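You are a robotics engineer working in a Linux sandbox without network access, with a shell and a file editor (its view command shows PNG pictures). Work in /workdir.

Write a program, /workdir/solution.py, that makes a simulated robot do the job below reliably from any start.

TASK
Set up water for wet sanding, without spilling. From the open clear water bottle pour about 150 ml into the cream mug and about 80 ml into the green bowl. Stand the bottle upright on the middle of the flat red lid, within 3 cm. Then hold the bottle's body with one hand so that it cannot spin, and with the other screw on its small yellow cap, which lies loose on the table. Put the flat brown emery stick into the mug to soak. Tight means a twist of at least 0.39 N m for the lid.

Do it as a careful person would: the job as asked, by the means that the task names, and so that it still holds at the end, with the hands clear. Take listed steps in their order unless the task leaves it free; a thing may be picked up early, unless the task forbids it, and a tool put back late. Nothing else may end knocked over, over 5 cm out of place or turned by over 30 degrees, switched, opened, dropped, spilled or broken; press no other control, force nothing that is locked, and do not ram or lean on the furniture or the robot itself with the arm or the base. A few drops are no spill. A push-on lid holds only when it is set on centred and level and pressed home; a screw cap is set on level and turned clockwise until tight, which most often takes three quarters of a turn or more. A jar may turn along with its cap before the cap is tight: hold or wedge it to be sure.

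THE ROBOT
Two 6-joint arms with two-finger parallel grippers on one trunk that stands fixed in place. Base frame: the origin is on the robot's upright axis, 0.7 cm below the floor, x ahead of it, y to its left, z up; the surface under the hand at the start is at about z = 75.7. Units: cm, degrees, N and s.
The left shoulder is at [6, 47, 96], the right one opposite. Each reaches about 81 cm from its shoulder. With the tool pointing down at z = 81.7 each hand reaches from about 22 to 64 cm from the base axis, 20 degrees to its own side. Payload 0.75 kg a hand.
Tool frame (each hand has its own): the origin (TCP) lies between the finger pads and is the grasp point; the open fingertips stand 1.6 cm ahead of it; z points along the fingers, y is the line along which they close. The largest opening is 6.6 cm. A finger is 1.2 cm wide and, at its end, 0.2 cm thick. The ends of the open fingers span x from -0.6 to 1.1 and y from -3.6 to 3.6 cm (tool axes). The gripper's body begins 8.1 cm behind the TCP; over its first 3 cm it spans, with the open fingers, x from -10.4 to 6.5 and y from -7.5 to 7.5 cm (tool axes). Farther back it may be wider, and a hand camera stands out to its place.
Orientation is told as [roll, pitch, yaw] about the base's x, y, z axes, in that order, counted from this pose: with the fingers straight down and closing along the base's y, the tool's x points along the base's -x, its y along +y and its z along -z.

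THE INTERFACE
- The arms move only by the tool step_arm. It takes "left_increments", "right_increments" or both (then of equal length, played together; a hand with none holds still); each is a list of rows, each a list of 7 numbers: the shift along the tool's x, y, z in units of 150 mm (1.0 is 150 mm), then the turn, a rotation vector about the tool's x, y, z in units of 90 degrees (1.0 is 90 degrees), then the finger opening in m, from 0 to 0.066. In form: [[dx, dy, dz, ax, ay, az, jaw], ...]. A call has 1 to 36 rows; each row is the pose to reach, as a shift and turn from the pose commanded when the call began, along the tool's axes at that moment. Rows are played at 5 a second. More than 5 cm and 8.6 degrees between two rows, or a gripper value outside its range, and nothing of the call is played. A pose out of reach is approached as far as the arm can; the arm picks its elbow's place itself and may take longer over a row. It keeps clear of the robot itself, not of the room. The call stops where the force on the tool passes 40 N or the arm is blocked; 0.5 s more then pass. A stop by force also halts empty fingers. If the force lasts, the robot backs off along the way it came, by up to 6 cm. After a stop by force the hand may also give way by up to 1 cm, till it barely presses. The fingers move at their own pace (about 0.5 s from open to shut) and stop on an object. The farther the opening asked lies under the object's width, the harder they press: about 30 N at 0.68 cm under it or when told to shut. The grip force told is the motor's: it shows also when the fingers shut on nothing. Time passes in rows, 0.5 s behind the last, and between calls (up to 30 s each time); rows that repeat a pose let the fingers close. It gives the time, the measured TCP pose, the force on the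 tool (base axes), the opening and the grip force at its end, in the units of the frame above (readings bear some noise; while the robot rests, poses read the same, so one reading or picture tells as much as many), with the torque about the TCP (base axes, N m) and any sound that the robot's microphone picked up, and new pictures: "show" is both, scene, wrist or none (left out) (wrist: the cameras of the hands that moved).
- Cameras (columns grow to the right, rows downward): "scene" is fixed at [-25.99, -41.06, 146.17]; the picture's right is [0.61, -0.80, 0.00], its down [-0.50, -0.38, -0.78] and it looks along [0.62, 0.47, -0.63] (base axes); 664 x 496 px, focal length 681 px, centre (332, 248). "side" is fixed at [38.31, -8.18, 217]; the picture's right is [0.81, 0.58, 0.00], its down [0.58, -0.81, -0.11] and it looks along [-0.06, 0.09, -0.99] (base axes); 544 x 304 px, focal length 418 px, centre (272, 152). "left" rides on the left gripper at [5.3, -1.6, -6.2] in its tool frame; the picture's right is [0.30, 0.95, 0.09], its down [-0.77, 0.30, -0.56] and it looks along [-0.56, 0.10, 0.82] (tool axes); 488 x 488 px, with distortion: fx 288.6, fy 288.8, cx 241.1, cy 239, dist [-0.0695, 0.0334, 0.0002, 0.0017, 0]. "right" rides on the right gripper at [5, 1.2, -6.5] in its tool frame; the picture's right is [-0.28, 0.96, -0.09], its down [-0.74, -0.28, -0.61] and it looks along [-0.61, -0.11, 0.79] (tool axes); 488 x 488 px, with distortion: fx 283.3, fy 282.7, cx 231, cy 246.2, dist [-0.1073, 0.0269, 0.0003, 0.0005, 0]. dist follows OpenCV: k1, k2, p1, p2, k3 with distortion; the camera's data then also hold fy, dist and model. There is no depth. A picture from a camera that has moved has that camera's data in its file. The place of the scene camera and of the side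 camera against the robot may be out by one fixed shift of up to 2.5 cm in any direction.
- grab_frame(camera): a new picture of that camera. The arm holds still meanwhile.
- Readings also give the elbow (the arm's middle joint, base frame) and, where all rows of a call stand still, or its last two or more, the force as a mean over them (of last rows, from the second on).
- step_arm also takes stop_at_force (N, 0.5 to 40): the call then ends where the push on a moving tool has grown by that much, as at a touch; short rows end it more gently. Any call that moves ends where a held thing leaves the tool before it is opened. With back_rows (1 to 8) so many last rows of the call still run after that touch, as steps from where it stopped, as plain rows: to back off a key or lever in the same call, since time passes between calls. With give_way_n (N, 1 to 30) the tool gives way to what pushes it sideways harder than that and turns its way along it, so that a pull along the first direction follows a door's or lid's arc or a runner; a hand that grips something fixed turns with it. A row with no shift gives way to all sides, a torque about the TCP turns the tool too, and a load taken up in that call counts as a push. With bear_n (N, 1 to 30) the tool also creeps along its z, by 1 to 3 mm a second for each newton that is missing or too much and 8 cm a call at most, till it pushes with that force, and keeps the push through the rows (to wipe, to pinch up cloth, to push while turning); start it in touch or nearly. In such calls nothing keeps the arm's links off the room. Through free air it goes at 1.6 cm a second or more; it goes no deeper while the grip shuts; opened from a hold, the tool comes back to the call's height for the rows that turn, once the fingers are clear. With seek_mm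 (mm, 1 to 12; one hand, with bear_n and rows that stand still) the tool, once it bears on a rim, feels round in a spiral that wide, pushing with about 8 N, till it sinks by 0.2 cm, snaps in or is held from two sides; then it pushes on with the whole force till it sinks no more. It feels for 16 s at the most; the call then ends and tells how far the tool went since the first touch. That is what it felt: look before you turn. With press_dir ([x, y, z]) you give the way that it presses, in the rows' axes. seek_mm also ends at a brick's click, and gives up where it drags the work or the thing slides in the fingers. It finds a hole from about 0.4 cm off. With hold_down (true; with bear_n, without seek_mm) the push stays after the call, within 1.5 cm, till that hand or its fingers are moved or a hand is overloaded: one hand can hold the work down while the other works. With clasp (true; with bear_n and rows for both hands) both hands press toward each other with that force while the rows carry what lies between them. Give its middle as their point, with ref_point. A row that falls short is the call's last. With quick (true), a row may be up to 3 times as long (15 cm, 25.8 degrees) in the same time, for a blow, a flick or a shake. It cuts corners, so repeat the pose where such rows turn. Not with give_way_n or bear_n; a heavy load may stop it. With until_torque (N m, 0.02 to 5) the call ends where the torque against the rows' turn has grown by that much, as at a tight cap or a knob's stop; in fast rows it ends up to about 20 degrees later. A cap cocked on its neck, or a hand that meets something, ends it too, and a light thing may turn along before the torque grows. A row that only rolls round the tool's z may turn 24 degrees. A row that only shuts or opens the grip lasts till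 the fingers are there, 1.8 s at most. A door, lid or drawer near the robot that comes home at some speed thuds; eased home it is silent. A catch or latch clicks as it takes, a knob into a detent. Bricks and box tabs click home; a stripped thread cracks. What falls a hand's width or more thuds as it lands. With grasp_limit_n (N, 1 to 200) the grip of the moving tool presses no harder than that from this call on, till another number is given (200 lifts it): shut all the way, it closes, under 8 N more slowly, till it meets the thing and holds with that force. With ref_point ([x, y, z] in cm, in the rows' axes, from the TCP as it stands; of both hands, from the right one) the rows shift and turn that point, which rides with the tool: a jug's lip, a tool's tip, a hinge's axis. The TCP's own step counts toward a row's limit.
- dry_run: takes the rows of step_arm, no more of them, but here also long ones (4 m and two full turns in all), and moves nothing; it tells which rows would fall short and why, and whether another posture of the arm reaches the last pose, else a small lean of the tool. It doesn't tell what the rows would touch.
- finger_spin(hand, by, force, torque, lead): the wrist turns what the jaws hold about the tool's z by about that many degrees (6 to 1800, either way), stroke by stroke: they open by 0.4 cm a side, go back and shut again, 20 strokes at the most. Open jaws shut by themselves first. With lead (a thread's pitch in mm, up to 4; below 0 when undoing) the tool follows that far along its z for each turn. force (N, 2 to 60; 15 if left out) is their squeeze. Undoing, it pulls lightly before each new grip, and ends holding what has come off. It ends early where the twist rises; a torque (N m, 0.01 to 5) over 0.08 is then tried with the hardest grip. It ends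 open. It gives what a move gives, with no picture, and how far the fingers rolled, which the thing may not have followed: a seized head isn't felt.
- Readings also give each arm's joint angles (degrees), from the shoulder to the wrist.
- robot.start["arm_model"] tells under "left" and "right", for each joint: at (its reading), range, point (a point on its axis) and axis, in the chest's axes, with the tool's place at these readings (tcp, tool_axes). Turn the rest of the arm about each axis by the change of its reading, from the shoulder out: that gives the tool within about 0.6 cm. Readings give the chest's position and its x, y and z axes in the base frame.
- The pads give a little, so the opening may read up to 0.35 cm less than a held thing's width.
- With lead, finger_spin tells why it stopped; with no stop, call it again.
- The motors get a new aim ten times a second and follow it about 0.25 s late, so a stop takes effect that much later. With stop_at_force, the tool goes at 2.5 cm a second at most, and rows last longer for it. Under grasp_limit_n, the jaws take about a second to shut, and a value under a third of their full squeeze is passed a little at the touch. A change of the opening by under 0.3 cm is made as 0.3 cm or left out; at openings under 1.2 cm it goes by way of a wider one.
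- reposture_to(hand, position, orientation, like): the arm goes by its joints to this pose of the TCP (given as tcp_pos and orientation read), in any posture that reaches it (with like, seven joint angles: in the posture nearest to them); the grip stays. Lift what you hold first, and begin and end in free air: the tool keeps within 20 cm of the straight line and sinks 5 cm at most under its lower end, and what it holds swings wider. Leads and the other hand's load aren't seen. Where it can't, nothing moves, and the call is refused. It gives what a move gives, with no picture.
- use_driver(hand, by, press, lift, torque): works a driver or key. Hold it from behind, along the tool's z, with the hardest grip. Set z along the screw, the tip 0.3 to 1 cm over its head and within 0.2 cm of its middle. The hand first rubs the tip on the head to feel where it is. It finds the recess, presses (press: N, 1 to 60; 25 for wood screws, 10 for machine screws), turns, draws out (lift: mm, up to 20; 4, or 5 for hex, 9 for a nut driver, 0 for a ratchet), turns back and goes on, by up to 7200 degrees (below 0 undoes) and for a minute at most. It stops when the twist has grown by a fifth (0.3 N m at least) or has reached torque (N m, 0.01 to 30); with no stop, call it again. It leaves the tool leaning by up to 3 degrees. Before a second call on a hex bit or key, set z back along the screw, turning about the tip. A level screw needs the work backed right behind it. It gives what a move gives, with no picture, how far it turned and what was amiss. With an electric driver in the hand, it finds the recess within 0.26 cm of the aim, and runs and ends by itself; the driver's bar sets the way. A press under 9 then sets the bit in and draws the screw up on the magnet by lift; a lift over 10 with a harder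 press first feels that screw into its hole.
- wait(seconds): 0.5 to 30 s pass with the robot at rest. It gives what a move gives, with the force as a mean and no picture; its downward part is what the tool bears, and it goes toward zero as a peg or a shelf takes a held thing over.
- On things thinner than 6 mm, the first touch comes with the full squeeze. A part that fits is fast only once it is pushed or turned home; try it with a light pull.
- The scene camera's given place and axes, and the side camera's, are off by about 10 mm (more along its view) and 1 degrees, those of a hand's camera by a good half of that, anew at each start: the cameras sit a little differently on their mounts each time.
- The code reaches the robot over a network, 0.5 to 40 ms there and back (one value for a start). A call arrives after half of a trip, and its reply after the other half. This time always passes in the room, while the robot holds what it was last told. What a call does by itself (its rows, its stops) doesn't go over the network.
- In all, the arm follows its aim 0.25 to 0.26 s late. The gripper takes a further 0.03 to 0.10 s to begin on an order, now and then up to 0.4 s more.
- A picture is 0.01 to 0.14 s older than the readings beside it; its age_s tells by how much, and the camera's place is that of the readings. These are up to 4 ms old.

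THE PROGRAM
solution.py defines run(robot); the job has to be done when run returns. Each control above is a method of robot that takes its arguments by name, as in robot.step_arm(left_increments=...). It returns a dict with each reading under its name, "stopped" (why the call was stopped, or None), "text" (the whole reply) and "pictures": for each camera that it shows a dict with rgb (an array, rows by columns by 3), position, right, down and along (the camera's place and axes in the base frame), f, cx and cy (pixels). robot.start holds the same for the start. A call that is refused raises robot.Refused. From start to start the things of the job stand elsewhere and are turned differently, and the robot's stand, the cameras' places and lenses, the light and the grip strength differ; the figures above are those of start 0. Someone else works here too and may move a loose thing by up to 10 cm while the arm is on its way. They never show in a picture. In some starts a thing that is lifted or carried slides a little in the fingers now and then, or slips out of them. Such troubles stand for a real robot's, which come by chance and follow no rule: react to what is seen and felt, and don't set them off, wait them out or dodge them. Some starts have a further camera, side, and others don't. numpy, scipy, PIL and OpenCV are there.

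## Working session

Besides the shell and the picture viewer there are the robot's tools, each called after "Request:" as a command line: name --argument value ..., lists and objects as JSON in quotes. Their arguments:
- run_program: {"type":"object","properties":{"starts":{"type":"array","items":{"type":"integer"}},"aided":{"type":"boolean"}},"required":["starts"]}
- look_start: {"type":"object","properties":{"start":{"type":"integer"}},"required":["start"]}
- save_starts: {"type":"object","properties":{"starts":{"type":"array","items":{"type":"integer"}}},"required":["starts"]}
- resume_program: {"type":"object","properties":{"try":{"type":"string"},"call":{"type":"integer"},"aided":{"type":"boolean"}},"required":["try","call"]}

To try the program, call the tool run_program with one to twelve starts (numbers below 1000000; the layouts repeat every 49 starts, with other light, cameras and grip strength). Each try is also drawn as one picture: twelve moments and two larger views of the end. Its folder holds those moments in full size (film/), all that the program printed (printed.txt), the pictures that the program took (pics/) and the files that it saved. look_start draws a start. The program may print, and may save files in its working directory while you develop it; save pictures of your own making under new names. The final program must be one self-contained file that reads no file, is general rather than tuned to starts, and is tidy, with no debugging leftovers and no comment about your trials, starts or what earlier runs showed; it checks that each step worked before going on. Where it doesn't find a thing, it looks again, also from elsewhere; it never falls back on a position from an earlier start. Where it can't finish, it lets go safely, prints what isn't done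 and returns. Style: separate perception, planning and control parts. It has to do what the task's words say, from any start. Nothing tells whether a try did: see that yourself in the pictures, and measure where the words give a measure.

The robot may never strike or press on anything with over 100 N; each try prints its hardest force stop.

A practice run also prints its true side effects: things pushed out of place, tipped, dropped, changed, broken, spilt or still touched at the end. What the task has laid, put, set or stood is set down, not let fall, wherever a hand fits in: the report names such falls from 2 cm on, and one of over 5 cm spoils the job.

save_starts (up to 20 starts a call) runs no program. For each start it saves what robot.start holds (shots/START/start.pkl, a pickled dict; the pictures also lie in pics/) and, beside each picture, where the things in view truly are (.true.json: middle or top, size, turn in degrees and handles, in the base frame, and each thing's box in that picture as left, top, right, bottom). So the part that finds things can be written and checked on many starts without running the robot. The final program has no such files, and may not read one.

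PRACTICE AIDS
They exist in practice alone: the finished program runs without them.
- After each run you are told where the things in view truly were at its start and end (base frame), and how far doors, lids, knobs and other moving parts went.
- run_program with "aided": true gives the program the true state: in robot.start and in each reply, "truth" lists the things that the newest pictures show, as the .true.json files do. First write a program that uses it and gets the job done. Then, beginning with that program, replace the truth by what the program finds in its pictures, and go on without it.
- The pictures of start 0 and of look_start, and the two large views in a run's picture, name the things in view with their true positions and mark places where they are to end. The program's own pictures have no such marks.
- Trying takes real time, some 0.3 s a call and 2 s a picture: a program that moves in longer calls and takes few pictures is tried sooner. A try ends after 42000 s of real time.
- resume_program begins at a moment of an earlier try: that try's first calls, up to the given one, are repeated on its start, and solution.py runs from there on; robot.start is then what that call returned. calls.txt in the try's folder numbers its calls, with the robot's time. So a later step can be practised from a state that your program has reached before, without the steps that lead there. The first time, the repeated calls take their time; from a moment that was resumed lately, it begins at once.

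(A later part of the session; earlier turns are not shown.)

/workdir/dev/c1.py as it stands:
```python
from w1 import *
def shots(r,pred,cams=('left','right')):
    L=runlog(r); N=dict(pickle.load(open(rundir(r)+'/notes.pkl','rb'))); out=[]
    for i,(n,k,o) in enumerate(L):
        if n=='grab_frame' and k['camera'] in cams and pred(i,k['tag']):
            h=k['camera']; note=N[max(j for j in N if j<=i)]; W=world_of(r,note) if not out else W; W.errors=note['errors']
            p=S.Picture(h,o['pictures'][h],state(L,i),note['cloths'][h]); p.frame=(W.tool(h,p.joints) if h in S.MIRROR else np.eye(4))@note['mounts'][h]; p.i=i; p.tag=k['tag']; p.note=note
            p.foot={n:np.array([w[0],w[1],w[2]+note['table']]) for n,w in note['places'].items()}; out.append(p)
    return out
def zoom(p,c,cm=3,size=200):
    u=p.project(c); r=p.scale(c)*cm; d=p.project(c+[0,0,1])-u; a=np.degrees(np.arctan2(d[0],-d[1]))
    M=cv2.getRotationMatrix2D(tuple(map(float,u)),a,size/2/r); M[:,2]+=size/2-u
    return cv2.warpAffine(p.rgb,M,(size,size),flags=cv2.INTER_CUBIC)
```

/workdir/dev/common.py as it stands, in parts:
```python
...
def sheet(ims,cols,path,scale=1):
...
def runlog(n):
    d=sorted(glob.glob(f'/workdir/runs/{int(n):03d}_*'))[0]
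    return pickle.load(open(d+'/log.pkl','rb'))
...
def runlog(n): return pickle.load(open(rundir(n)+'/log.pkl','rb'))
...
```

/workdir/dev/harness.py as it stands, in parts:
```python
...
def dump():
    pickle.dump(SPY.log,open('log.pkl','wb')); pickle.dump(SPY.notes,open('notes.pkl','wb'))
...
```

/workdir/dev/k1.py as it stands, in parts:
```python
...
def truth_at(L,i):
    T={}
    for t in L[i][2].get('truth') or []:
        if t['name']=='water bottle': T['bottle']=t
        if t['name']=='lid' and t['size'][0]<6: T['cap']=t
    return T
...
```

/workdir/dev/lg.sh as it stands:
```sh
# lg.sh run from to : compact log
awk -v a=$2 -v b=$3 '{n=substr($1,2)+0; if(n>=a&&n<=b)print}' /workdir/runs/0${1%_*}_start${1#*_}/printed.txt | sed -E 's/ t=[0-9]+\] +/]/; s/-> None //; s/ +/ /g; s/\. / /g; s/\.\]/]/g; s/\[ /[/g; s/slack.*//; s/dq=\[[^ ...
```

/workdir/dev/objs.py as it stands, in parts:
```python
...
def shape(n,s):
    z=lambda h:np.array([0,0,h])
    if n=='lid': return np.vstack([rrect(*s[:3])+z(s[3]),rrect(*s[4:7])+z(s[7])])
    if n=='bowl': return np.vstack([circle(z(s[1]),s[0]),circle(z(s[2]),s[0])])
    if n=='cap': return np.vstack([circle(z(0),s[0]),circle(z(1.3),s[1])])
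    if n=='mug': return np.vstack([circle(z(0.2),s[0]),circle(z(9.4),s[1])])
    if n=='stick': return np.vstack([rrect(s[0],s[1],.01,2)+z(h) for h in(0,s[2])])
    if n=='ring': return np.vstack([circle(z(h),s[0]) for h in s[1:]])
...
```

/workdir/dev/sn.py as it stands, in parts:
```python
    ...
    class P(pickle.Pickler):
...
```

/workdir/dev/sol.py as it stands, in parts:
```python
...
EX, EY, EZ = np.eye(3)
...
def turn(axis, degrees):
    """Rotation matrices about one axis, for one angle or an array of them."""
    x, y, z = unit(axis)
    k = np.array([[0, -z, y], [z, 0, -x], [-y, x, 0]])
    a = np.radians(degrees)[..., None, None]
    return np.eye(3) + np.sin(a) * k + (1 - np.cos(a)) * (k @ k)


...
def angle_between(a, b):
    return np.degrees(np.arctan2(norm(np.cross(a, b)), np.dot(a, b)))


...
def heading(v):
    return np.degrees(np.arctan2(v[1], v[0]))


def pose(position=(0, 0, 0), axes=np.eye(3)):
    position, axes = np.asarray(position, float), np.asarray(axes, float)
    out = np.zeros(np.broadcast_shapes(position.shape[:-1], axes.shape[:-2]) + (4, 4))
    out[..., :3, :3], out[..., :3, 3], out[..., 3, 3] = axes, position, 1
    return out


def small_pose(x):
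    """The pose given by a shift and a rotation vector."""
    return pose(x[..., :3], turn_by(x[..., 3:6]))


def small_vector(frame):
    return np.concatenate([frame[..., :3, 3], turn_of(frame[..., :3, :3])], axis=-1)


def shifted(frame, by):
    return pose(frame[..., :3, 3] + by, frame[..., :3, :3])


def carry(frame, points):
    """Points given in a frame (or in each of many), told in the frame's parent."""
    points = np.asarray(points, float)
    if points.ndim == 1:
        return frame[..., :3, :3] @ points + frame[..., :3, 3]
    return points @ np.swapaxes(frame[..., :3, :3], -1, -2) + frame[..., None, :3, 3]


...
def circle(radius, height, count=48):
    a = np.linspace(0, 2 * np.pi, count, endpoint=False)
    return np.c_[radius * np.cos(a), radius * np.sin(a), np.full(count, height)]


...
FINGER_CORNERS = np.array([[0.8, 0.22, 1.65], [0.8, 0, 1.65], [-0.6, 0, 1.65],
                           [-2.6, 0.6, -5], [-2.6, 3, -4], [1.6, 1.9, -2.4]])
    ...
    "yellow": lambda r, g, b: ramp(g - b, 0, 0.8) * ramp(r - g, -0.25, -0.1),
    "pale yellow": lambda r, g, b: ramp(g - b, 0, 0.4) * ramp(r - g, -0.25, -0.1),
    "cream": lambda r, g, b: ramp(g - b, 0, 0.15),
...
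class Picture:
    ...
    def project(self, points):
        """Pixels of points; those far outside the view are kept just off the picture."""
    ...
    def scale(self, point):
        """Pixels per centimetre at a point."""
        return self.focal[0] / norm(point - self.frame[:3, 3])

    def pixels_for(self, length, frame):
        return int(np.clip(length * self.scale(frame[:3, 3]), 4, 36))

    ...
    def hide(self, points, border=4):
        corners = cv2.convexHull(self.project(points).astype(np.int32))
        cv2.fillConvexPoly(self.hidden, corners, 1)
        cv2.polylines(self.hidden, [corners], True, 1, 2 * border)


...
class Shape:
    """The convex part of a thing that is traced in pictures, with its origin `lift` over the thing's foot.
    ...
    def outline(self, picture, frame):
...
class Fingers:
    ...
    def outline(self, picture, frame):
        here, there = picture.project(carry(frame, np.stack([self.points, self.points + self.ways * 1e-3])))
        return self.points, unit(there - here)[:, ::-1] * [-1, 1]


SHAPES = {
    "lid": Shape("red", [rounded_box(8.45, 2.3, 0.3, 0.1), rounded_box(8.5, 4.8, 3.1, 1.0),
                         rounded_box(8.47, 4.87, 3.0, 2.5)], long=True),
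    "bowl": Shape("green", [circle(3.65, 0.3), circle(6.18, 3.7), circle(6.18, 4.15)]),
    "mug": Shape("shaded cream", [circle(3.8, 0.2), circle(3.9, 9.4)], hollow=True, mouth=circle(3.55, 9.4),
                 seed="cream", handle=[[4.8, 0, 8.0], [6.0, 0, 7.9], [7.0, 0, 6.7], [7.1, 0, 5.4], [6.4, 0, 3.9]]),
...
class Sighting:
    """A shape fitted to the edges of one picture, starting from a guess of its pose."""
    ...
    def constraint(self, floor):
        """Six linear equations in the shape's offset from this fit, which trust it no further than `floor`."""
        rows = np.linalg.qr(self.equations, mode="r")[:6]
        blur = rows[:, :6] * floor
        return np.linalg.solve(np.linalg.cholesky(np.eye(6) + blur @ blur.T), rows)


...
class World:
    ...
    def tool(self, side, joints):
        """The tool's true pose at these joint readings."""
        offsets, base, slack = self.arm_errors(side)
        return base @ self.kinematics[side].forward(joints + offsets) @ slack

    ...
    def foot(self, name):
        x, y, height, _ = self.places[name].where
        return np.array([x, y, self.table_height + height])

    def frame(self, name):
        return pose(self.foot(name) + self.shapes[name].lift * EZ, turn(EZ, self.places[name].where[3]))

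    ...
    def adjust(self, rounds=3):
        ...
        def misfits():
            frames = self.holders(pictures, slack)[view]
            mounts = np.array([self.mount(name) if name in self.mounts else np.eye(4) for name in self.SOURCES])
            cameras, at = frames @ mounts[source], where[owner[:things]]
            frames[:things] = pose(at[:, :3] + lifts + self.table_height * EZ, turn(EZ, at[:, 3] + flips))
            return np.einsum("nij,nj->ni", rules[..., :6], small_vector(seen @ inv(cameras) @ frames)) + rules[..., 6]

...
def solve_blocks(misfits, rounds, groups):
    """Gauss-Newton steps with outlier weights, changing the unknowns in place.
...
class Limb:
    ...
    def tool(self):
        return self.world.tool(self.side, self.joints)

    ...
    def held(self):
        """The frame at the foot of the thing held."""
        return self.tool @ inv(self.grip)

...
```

```bash
cd /workdir/dev; for n in 3 5 6 16; do echo; echo == $n; grep -E 'REL|FAILED|bring.*cap.*->|grasp.*cap' /workdir/runs/029_start$n/printed.txt | sed -E 's/ t=[0-9]+//; s/\[[0-9]+\] +REL +rock/ >r/; s/ +/ /g; s/[()]//g; s/REL //; s/true //; s/\[ /[/g; s/0\././g; s/\. \]/0]/g; s/ \. / 0 /g' | cut -c1-130 | awk '{if($0 ~ /^ >/) printf "%s",$0; else printf "\n%s",$0}'; done
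```

```text
== 3

[66] graspleft, cap -> None grip [-.35 0 1.85] 
[71] bringcap, ., bottle -> left,Plan3.1 left #29 [72. 3. 57. -6. 71. .] 
[75] hover 1 .7 [-.07 .16 1.08] [. .1 1.2] 1 0
[79] dab 1 .7 [.22 -.03 .53] [.3 -.2 .6] 0 0 >r5 1 .8 [.05 -.25 .31] [.1 -.3 .6] 1 0 >r5 1 .8 [.19 -.28 .13] [.1 -.3 .6] 2 0
[88] dab 1 .7 [-.19 -.03 .3 ] [-.2 0 .7] 2 0 >r8 1 .0 [.06 .27 -.32] [.1 0 0] 0 0
[96] dab 1 .8 [.08 -.65 .32] [.1 -.7 .6] 1 0 >r5 1 .8 [-.06 -.55 .39] [. -.7 .6] 1 0 >r5 1 .7 [.17 -.69 .26] [.1 -.7 .6] 1 0
[105] dab 1 .8 [.09 -.21 .28] [.2 -.3 .6] 2 0 >r8 1 .9 [.14 -.24 .2 ] [.1 -.3 .6] 3 0 >r8 1 .9 [.07 -.33 .2 ] [. -.2 .6] 5 0
[116] dab 1 .8 [-.17 -.57 .2 ] [-.3 -.5 .7] 4 0 >r5 1 .8 [-.06 -.6 .18] [-.2 -.5 .7] 4 0 >r5 1 .7 [-.22 -.49 .35] [-.2 -.5 .7] 5 0
[125] dab 1 .8 [.39 -.69 .16] [.4 -.6 .6] 5 0 >r8 1 .9 [.23 -.56 .24] [.2 -.6 .6] 5 0 >r8 1 .8 [.28 -.65 .13] [.2 -.6 .6] 6 0
[137] dab 1 .7 [.07 -.13 .24] [.1 -.2 .5] 5 0 >r5 1 .8 [-.04 -.22 .24] [. -.2 .6] 5 0 >r5 1 .8 [.02 -.15 .21] [. -.2 .5] 6 0
[146] dab 1 .7 [-.32 -.61 .42] [-.3 -.7 .7] 5 0 >r8 1 .8 [-.12 -.54 .39] [-.1 -.6 .6] 6 0 >r8 1 .8 [-.23 -.48 .39] [-.2 -.6 .7] 6 0
[157] dab 1 .8 [.28 -.49 .12] [.2 -.5 .6] 6 0 >r5 1 .9 [.29 -.43 .14] [.3 -.4 .6] 6 0 >r5 1 .8 [.27 -.42 .16] [.2 -.4 .6] 6 0
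[166] dab 1 .8 [-.06 -.32 .28] [-.1 -.4 .7] 6 0 >r8 1 .8 [-.01 -.33 .19] [-.1 -.3 .6] 6 0 >r8 1 .8 [-.01 -.29 .18] [-.1 -.3 .6] 6 0
[177] dab 1 .8 [.27 -.58 .17] [.2 -.6 .6] 6 0 >r5 1 .9 [.23 -.59 .21] [.2 -.7 .5] 7 0 >r5 1 .9 [.22 -.61 .23] [.2 -.7 .6] 6 0
[186] dab 1 .8 [.08 0 .29] [.1 -.2 .6] 7 0 >r8 1 .7 [-.11 .25 -.15] [-.5 -.7 -.1] 4 4
== 5

[66] graspleft, cap -> None grip [-.54 0 1.8 ] 
[84] graspright, cap -> None grip [-.52 0 1.89] 
[89] bringcap, ., bottle -> right,Plan.1 right #35 [66. 14. 92. 13. -63. -87.] cpu 1.5
[93] hover 1 .7 [-.11 .08 1.37] [.2 -.1 1.3] 1 0
[97] dab 1 .9 [2.3 -.6 -.14] [.7 -.2 .5] 10 0 >r5 1 .9 [2.95 -.71 -.39] [.7 -.3 .4] 12 0 >r5 1 .9 [2.86 -.62 -.36] [.7 -.2 .5] 13 0
[106] dab 0 .9 [2.16 -.25 -.32] [.1 .1 .6] 1 1 >r8 0 .9 [2.45 -.3 -.28] [.3 .1 .6] 4 0 >r8 0 .9 [2.11 -.36 -.92] [. .1 -.1] 0 0
[117] dab 0 .9 [2.78 -.72 -.4 ] [.5 -.3 .6] 4 0 >r5 1 1.0 [2.65 -.84 -.6 ] [.4 -.3 .5] 6 0 >r5 1 .9 [2.66 -.79 -.48] [.5 -.3 .5] 7 0
[126] dab 0 .9 [2.71 -.38 -.49] [.5 0 .6] 6 1 >r8 1 .9 [2.18 -.51 -.27] [.5 -.1 .5] 8 0 >r8 1 .8 [2.01 -.51 -.25] [.3 -.1 .5] 9 0
[137] dab 1 .9 [1.79 -.62 -.59] [-.1 -.1 .6] 1 1 >r5 1 .9 [1.66 -.43 -.92] [. -.1 .1] 5 0
[144] dab 1 .8 [2.02 -.18 -.08] [.6 .2 .8] 4 1 >r8 1 .8 [1.95 .07 -.01] [.6 .2 .8] 4 1 >r8 1 .9 [1.81 .09 .06] [.6 .2 .8] 4 1
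[156] dab 1 .7 [1.44 -.02 .01] [.3 .4 .8] 4 1 >r5 1 .8 [1.46 .23 .06] [.4 .5 .8] 4 1 >r5 1 .8 [1.44 .22 .06] [.3 .5 .8] 4 1
[165] dab 1 1.0 [1. -.35 -.68] [. 0 -.] 5 0
[170] dab 1 .7 [1.37 .01 .08] [.5 .3 .8] 3 1 >r5 1 .9 [1.22 0 .2 ] [.5 .3 .8] 4 0 >r5 1 .9 [1.18 .01 .22] [.5 .3 .8] 4 0
[179] dab 1 .9 [.97 .03 .15] [.2 .3 .8] 4 1 >r8 1 .8 [1.13 .26 .15] [.3 .4 .8] 4 1 >r8 1 .8 [1.18 .19 .09] [.2 .4 .8] 3 0
[190] dab 1 .9 [.9 -.35 -.03] [.5 0 .6] 3 1 >r5 1 .9 [.7 -.4 -.07] [.2 -.2 .5] 6 0 >r5 1 .9 [.78 -.42 -.02] [.3 -.2 .5] 6 0
[199] dab 1 .7 [.75 .15 .38] [.3 .4 .8] 5 0 >r8 1 .8 [.78 .38 .36] [.4 .5 .8] 5 0 >r8 1 .7 [.91 .3 .25] [.3 .6 .8] 4 0
== 6

[69] graspleft, cap -> None grip [-.57 0 1.83] 
[74] bringcap, ., bottle -> left,Plan.7 left #29 [71. 24. 74. -1. 43. 4.] 
[78] hover 1 .9 [.07 .16 1.16] [.2 -.1 1.2] 0 0
[82] dab 1 .8 [.32 -.4 .47] [.4 -.5 .6] 1 0 >r5 1 .8 [.27 -.84 .27] [.1 -.4 .6] 5 0 >r5 1 .8 [.34 -.78 .22] [.1 -.4 .5] 6 0
[91] dab 1 .8 [.41 -.55 .19] [. -.2 .5] 5 0 >r8 1 .8 [-.16 .26 -.11] [. 0 .] 1 0
[99] dab 1 1.0 [.04 -.99 .44] [.1 -1.2 .6] 1 1 >r5 1 1.0 [1.32 -2.77 -.24] [.2 -1. .6] 10 0 >r5 1 1.0 [1.07 -2.73 -.28] [.2 -.9 .5] 11 0
[108] dab 1 .9 [1.18 -2.48 -.35] [.4 -.6 .5] 11 0 >r8 1 .9 [1.41 -2.9 -.41] [.2 -.5 .5] 16 0 >r8 1 .9 [1.66 -2.94 -.56] [.2 -.5 .4] 18 0
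[119] dab 1 .9 [1.35 -3.17 -.21] [-.1 -.8 .6] 17 0 >r5 1 .9 [1.31 -2.84 -.28] [.1 -.8 .5] 17 1 >r5 1 .9 [1.41 -2.61 -.27] [.1 -.7 .5] 17 1
[128] dab 1 .8 [1.49 -2.79 -.31] [.3 -1. .4] 17 0 >r8 1 .8 [1.25 -2.55 -.25] [.4 -.9 .4] 18 0 >r8 1 1.0 [1.11 -2.5 -.13] [.2 -.8 .5] 18 0
[140] dab 1 .9 [.84 -2.1 -.01] [.1 -.7 .5] 18 0 >r5 1 .9 [1.16 -2.03 -.1 ] [.2 -.7 .4] 18 0 >r5 1 .8 [1.01 -1.93 -.06] [.2 -.6 .5] 19 1
[149] dab 1 1.0 [.83 -2.43 .05] [.1 -1.3 .5] 18 0 >r8 1 1.0 [.89 -2.26 .08] [.1 -1.1 .5] 19 0 >r8 1 .9 [.8 -2.25 .06] [. -1.1 .5] 19 0
[160] dab 1 .9 [.85 -1.74 -0] [.4 -.8 .4] 19 1 >r5 1 .9 [.97 -1.56 -.09] [.2 -.5 .3] 20 0 >r5 1 .9 [.86 -1.38 -.05] [.2 -.5 .3] 21 0
[169] dab 1 .9 [.82 -2.09 .27] [-.1 -.8 .6] 21 0 >r8 1 .9 [.86 -1.59 .13] [.1 -.6 .5] 21 0 >r8 1 .8 [.95 -1.64 .06] [.1 -.6 .4] 22 0
[180] dab 1 .9 [1.02 -1.99 .04] [.3 -1.1 .4] 22 0 >r5 1 1.0 [.96 -1.94 .06] [.3 -1. .4] 22 0 >r5 1 1.0 [1.07 -2.02 .01] [.3 -1. .4] 22 0
[189] dab 1 .8 [1.09 -1.7 .06] [.3 -.6 .4] 23 0 >r8 1 .8 [1.08 -1.86 -.03] [.3 -.6 .3] 24 0 >r8 1 .8 [1.05 -1.82 -.09] [.2 -.4 .2] 25 0
== 16

[66] graspleft, cap -> None grip [-.56 0 1.84] 
[71] bringcap, ., bottle -> left,Plan.1 left #26 [49. 14. 87. 31. 55. -66.] 
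[75] hover 1 .8 [-.02 -.02 1.45] [. -.3 1.4] 1 0
[79] dab 1 .9 [.21 .01 .54] [.2 -.4 .6] 1 1 >r5 1 1.0 [.25 -.14 .56] [.3 -.4 .6] 1 0 >r5 1 1.0 [.05 -.37 .41] [.1 -.3 .5] 5 0
[88] dab 1 1.0 [-.27 -.02 .5 ] [-.3 -.1 .6] 4 0 >r8 1 .8 [.03 .67 .14] [.4 .1 0] 2 2
[96] dab 1 1.0 [.07 -.32 .56] [.3 -.7 .6] 2 2 >r5 1 .9 [.26 -.36 .5 ] [.3 -.7 .6] 4 1 >r5 1 1.0 [.26 -.46 .47] [.3 -.7 .5] 5 0
[105] dab 1 1.0 [.48 .07 .54] [.5 -.3 .6] 4 1 >r8 1 .9 [.54 -.16 .54] [.6 -.4 .6] 4 0 >r8 1 1.0 [.43 .16 .63] [.4 -.3 .6] 2 0
[116] dab 1 1.0 [-.06 -.19 .6 ] [. -.7 .6] 2 1 >r5 1 1.0 [-.01 -.41 .45] [. -.5 .5] 4 0 >r5 1 1.0 [.02 -.41 .44] [. -.6 .5] 4 0
[125] dab 1 1.0 [.58 -.47 .44] [.5 -.7 .6] 4 1 >r8 1 1.0 [.68 -.46 .51] [.6 -.6 .6] 6 1 >r8 1 .9 [.42 -.52 .49] [.4 -.8 .6] 6 0
[137] dab 1 1.0 [.41 .24 .68] [.5 -.2 .7] 6 0 >r5 1 .9 [.4 .15 .66] [.4 -.1 .7] 5 0 >r5 1 1.0 [.47 .15 .61] [.5 -.1 .7] 5 0
[146] dab 1 1.0 [.3 -.36 .48] [.3 -.8 .6] 5 1 >r8 1 1.0 [.26 -.42 .51] [.2 -.6 .6] 5 0 >r8 1 1.0 [.12 -.39 .51] [.1 -.6 .5] 5 0
[157] dab 1 .9 [.59 -.15 .52] [.6 -.5 .6] 4 1 >r5 1 .9 [.55 -.23 .55] [.5 -.5 .6] 5 0 >r5 1 .9 [.54 -.21 .56] [.5 -.5 .6] 5 0
[166] dab 1 1.0 [.11 .26 .61] [.1 -.3 .6] 5 0 >r8 1 .9 [.24 .01 .61] [.2 -.3 .6] 5 0 >r8 1 1.0 [.09 .08 .53] [.1 -.3 .5] 5 0
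[177] dab 1 1.0 [.56 -.45 .45] [.6 -.6 .6] 5 1 >r5 1 .9 [.42 -.47 .49] [.4 -.7 .6] 6 0 >r5 1 1.0 [.4 -.4 .55] [.4 -.7 .6] 6 0
[186] dab 1 .9 [.45 .07 .61] [.4 -.3 .7] 5 0 >r8 1 .9 [.57 -.12 .6 ] [.5 -.4 .7] 6 0 >r8 1 1.0 [.43 -.06 .62] [.4 -.3 .7] 6 0
```

```bash
cd /workdir/dev; cat > k3.py <<'EOF'
from k1 import *
from sol import *
def pairs(r):
    L=runlog(r); out=[]; P=shots(r,lambda i,t:t in('hover','dab'))
    for p in P:
        p.tool=p.frame@inv(p.note['mounts'][p.source])
        for sign in(1,-1): p.hide(carry(p.tool,(FINGER_CORNERS+EY*p.jaw/2)*[1,sign,1]))
        p.h0=p.hidden.copy(); p.run=r
    for p,w in zip(P,P[1:]):
        load,grip=p.note['grips'][p.source]
        if load=='cap' and w.i==p.i+1 and w.source!=p.source: p.held=p.tool@inv(grip); p.T=truth_at(L,p.i); out.append((p,w))
    return out
if __name__=='__main__':
    D=sum((pairs(r) for r in('28_1','28_2','28_4')),[]); pickle.dump(D,open('/tmp/k3.pkl','wb')); ims=[]
    for p,w in [D[i] for i in (0,6,9,13,18,20,28,30,36,38,45,47)]:
        c=Sighting(w,SHAPES['cap'],p.held@pose(SHAPES['cap'].lift*EZ),w.pixels_for(1,p.held)); w.hide(carry(c.frame,c.shape.points),1)
        b=Sighting(w,SHAPES['bottle'],pose(p.foot['bottle']+SHAPES['bottle'].lift*EZ),w.pixels_for(1,p.held))
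        m=p.foot['bottle']+21.3*EZ; u=w.project(m); r=w.scale(m)*3.5; d=w.project(m+EZ)-u
        M=cv2.getRotationMatrix2D(tuple(map(float,u)),np.degrees(np.arctan2(d[0],-d[1])),170/r); M[:,2]+=170-u; im=cv2.warpAffine(w.rgb,M,(340,340),flags=cv2.INTER_CUBIC)
        for s,col in((c,(255,0,0)),(b,(0,255,255))):
            for q in w.project(carry(s.frame,list(s.shape.outline(w,s.frame))[0]))@M[:,:2].T+M[:,2]: cv2.circle(im,tuple((q*16).astype(int).tolist()),14,col,-1,cv2.LINE_AA,4)
        e=carry(inv(p.held),w.frame[:3,3]); ims.append(lab(im,f'{p.run} {p.i} c{c.fit:.2f} r{b.fit:.2f} d{norm(e):.0f} az{heading(e):.0f}'))
    sheet(ims,4,'/tmp/a.png')
EOF
python3 k3.py
```

```text
(no output)
```

View /tmp/a.png

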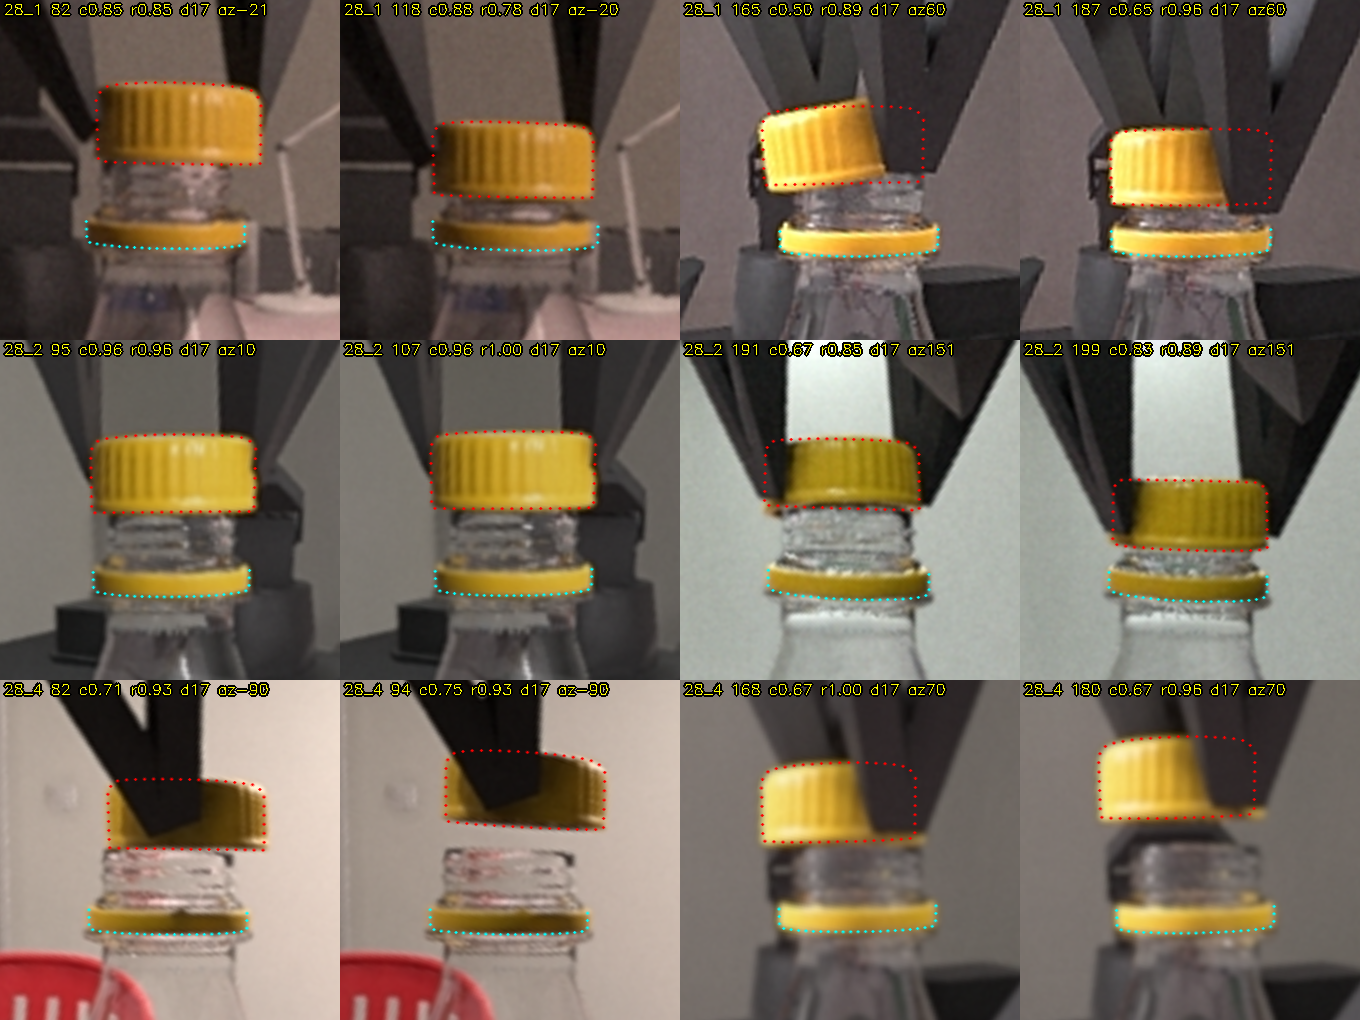

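```bash
cd /workdir/dev; cat > k4.py <<'EOF'
from k3 import *
D=pickle.load(open('/tmp/k3.pkl','rb'))
def cap_on_neck(pictures, cap, bottle, CAP, RING):
    found = []
    for picture in pictures:
        pair = []
        for shape, foot in ((CAP, cap), (RING, bottle)):
            pair.append(Sighting(picture, shape, foot @ pose(shape.lift * EZ), picture.pixels_for(0.9, cap)))
            picture.hide(carry(pair[0].frame, CAP.points), 1)
        found += pair * all(sighting.good for sighting in pair)
    if not found: return None,0
    change, slack, view = np.zeros((1, 6)), np.zeros((len(found) // 2, 3)), np.arange(len(found)) // 2
    rules, seen = np.array([s.constraint(np.array([.02,.02,.02,1,1,1])) for s in found]), inv([s.frame for s in found])
    def misfits():
        frames = np.array([cap @ small_pose(change[0]) @ pose(CAP.lift * EZ), bottle @ pose(RING.lift * EZ)] * len(slack))
        return np.einsum("nij,nj->ni", rules[..., :6], small_vector(seen @ shifted(frames, slack[view]))) + rules[..., 6]
    solve_blocks(misfits, 6, [(change, 0 * view, 0, [.5, .5, .5, 3, 8, 0.01]), (slack, view, 0, 0.3)])
    return cap @ small_pose(change[0]),len(found)//2
def ev(layers,rr=1.6,tilt=8,use=(0,1),show=False,r0=19.65,r1=20.05):
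    CAP=Shape('yellow',[circle(*l) for l in layers]); CAP.spread=np.array([5,5,1,tilt,tilt,.01]); RING=Shape('pale yellow',[circle(rr,r0),circle(rr,r1)],hollow=True); R={}
    for P in D:
        p=P[0]
        if len(p.T)<2: continue
        for q in P: q.hidden=q.h0.copy()
        F,n=cap_on_neck([P[k] for k in use],p.held,pose(p.foot['bottle']),CAP,RING)
        if F is None: print('none',p.run,p.i); continue
        B=p.T['bottle']; t=np.subtract(p.T['cap']['centre'],B['centre'])-[0,0,10.7]; e=carry(F,[0,0,.66])-p.foot['bottle']-(20.7+.66)*EZ
        a=turn(EZ,heading(F[:3,3]-p.frame[:3,3])); tl=angle_between(F[:3,2],EZ)
        if show: print(p.run,p.i,n,e.round(2),t.round(1),'%.0f'%tl,p.T['cap']['tilt'],B['tilt'],'top %.2f'%(carry(F,circle(1.4,0))[:,2].max()-p.foot['bottle'][2]-20.7))
        if B['tilt']==0: R.setdefault((p.source,p.run,round(heading(carry(inv(p.held),P[1].frame[:3,3]))/30)*30),[]).append([*(e-t)@a,tl-p.T['cap']['tilt'],n])
    for k,v in sorted(R.items()): v=np.array(v); print('  ',k,len(v),v.mean(0).round(2),v.std(0)[:4].round(2))
OLD=[(1.5,.05),(1.5,1.15),(1.38,1.3)]
if __name__=='__main__':
    for L,kw in ((OLD,{}),([(1.57,.03),(1.53,1.15),(1.4,1.32)],{}),([(1.57,.03),(1.53,1.15),(1.4,1.32)],dict(use=(0,))),([(1.55,.0),(1.55,1.15),(1.4,1.33)],{}),([(1.55,.0),(1.55,1.15),(1.4,1.33)],dict(tilt=2))): print(L,kw); ev(L,**kw)
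EOF
python3 k4.py
```

```text
[(1.5, 0.05), (1.5, 1.15), (1.38, 1.3)] {}
   ('left', '28_1', -30) 5 [-0.13  0.   -0.09  0.08  2.  ] [0.05 0.04 0.06 0.71]
   ('left', '28_2', 0) 9 [-0.13  0.04 -0.14  0.32  2.  ] [0.04 0.06 0.03 0.64]
   ('left', '28_4', -90) 6 [-0.11 -0.02 -0.19 -0.49  2.  ] [0.04 0.02 0.02 1.03]
   ('right', '28_1', 60) 8 [-0.06 -0.05 -0.17 -0.16  2.  ] [0.05 0.08 0.05 1.95]
   ('right', '28_2', 150) 7 [-0.17 -0.02 -0.11 -1.24  1.86] [0.09 0.08 0.06 2.39]
   ('right', '28_4', 60) 9 [-0.11 -0.05 -0.14  0.78  2.  ] [0.05 0.05 0.03 0.28]
[(1.57, 0.03), (1.53, 1.15), (1.4, 1.32)] {}
   ('left', '28_1', -30) 5 [-0.07 -0.03 -0.07  0.32  2.  ] [0.04 0.04 0.06 0.54]
   ('left', '28_2', 0) 9 [-0.03  0.03 -0.11 -0.18  2.  ] [0.06 0.05 0.03 0.22]
   ('left', '28_4', -90) 6 [-0.04 -0.01 -0.16 -0.18  2.  ] [0.04 0.02 0.03 0.65]
   ('right', '28_1', 60) 8 [-0.01 -0.04 -0.13 -0.71  2.  ] [0.05 0.06 0.05 1.61]
   ('right', '28_2', 150) 7 [-0.02 -0.04 -0.09 -1.    1.71] [0.04 0.06 0.06 2.75]
   ('right', '28_4', 60) 9 [-0.05 -0.04 -0.11  1.18  2.  ] [0.04 0.05 0.02 0.35]
[(1.57, 0.03), (1.53, 1.15), (1.4, 1.32)] {'use': (0,)}
none 28_2 206
none 28_2 213
   ('left', '28_1', -30) 5 [-0.05 -0.   -0.05  1.38  1.  ] [0.08 0.04 0.1  1.08]
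   ('left', '28_2', 0) 9 [-0.16  0.03  0.07  0.08  1.  ] [0.06 0.05 0.02 0.37]
   ('left', '28_4', -90) 6 [-0.07 -0.01 -0.13 -0.05  1.  ] [0.05 0.02 0.04 0.48]
   ('right', '28_1', 60) 8 [-0.01 -0.04 -0.17 -0.56  1.  ] [0.08 0.06 0.12 2.11]
   ('right', '28_2', 150) 5 [ 0.06 -0.04 -0.34 -2.25  1.  ] [0.05 0.06 0.17 3.7 ]
   ('right', '28_4', 60) 9 [-0.1  -0.04 -0.02  1.25  1.  ] [0.04 0.05 0.08 0.58]
[(1.55, 0.0), (1.55, 1.15), (1.4, 1.33)] {}
   ('left', '28_1', -30) 5 [-0.08 -0.   -0.04  0.77  2.  ] [0.04 0.04 0.06 0.34]
   ('left', '28_2', 0) 9 [-0.08  0.03 -0.06  0.07  2.  ] [0.05 0.05 0.02 0.29]
   ('left', '28_4', -90) 6 [-0.04 -0.01 -0.16  0.16  2.  ] [0.04 0.02 0.03 0.69]
   ('right', '28_1', 60) 8 [-0.03 -0.05 -0.12 -0.32  2.  ] [0.04 0.06 0.05 1.74]
   ('right', '28_2', 150) 7 [ 0.05 -0.08 -0.09 -1.2   1.71] [0.12 0.08 0.05 3.17]
   ('right', '28_4', 60) 9 [-0.06 -0.04 -0.12  0.06  2.  ] [0.04 0.05 0.03 0.63]
[(1.55, 0.0), (1.55, 1.15), (1.4, 1.33)] {'tilt': 2}
   ('left', '28_1', -30) 5 [-0.07 -0.01 -0.05  0.18  2.  ] [0.04 0.04 0.06 0.55]
   ('left', '28_2', 0) 9 [-0.05  0.02 -0.09 -0.57  2.  ] [0.04 0.05 0.02 0.15]
   ('left', '28_4', -90) 6 [-0.04 -0.01 -0.15 -0.31  2.  ] [0.04 0.02 0.02 0.55]
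   ('right', '28_1', 60) 8 [-0.03 -0.05 -0.12 -1.18  2.  ] [0.04 0.07 0.06 2.7 ]
   ('right', '28_2', 150) 7 [ 0.07 -0.08 -0.11 -1.32  1.71] [0.14 0.08 0.05 2.89]
   ('right', '28_4', 60) 9 [-0.05 -0.04 -0.11  0.11  2.  ] [0.04 0.05 0.03 0.61]
```

```bash
cd /workdir/dev; python3 - <<'EOF' | grep top | awk '{printf "%s:%s/%s/%s ", $2,$NF,$(NF-4),$(NF-3)} END{print ""}'
from k4 import *
ev([(1.57,.03),(1.53,1.15),(1.4,1.32)],show=True)
EOF
```

```text
82:0.49/0/1 89:0.49/1/1 94:0.93/2/2 97:0.46/1/2 104:0.48/0/1 111:0.50/1/0 118:-0.13/1/1 125:0.55/2/1 132:0.51/1/0 165:0.38/6/10 172:0.51/3/5 177:1.03/3/5 180:0.41/1/2 187:-0.18/1/0 194:0.64/0/1 201:-0.18/1/1 208:0.64/1/0 215:0.61/1/0 95:0.51/1/1 102:0.49/1/1 107:0.59/2/2 110:0.48/1/1 117:0.50/1/1 124:0.47/0/1 131:0.50/1/1 138:0.51/1/1 145:0.51/1/1 184:0.51/1/1 191:0.59/3/10 196:1.61/9/10 199:-0.17/1/1 206:0.55/2/0 213:0.55/2/1 220:0.33/4/7 227:0.44/2/7 234:0.52/2/1 82:0.54/2/1 89:0.47/0/1 94:1.02/2/2 97:0.48/1/1 104:0.48/1/1 111:0.47/1/0 118:0.45/1/2 125:0.47/1/2 132:0.50/2/2 168:0.59/2/1 175:0.53/1/1 180:1.04/1/0 183:0.56/3/1 190:0.49/2/1 197:0.54/2/1 204:0.54/2/1 211:0.55/2/1 218:0.56/3/1 
```

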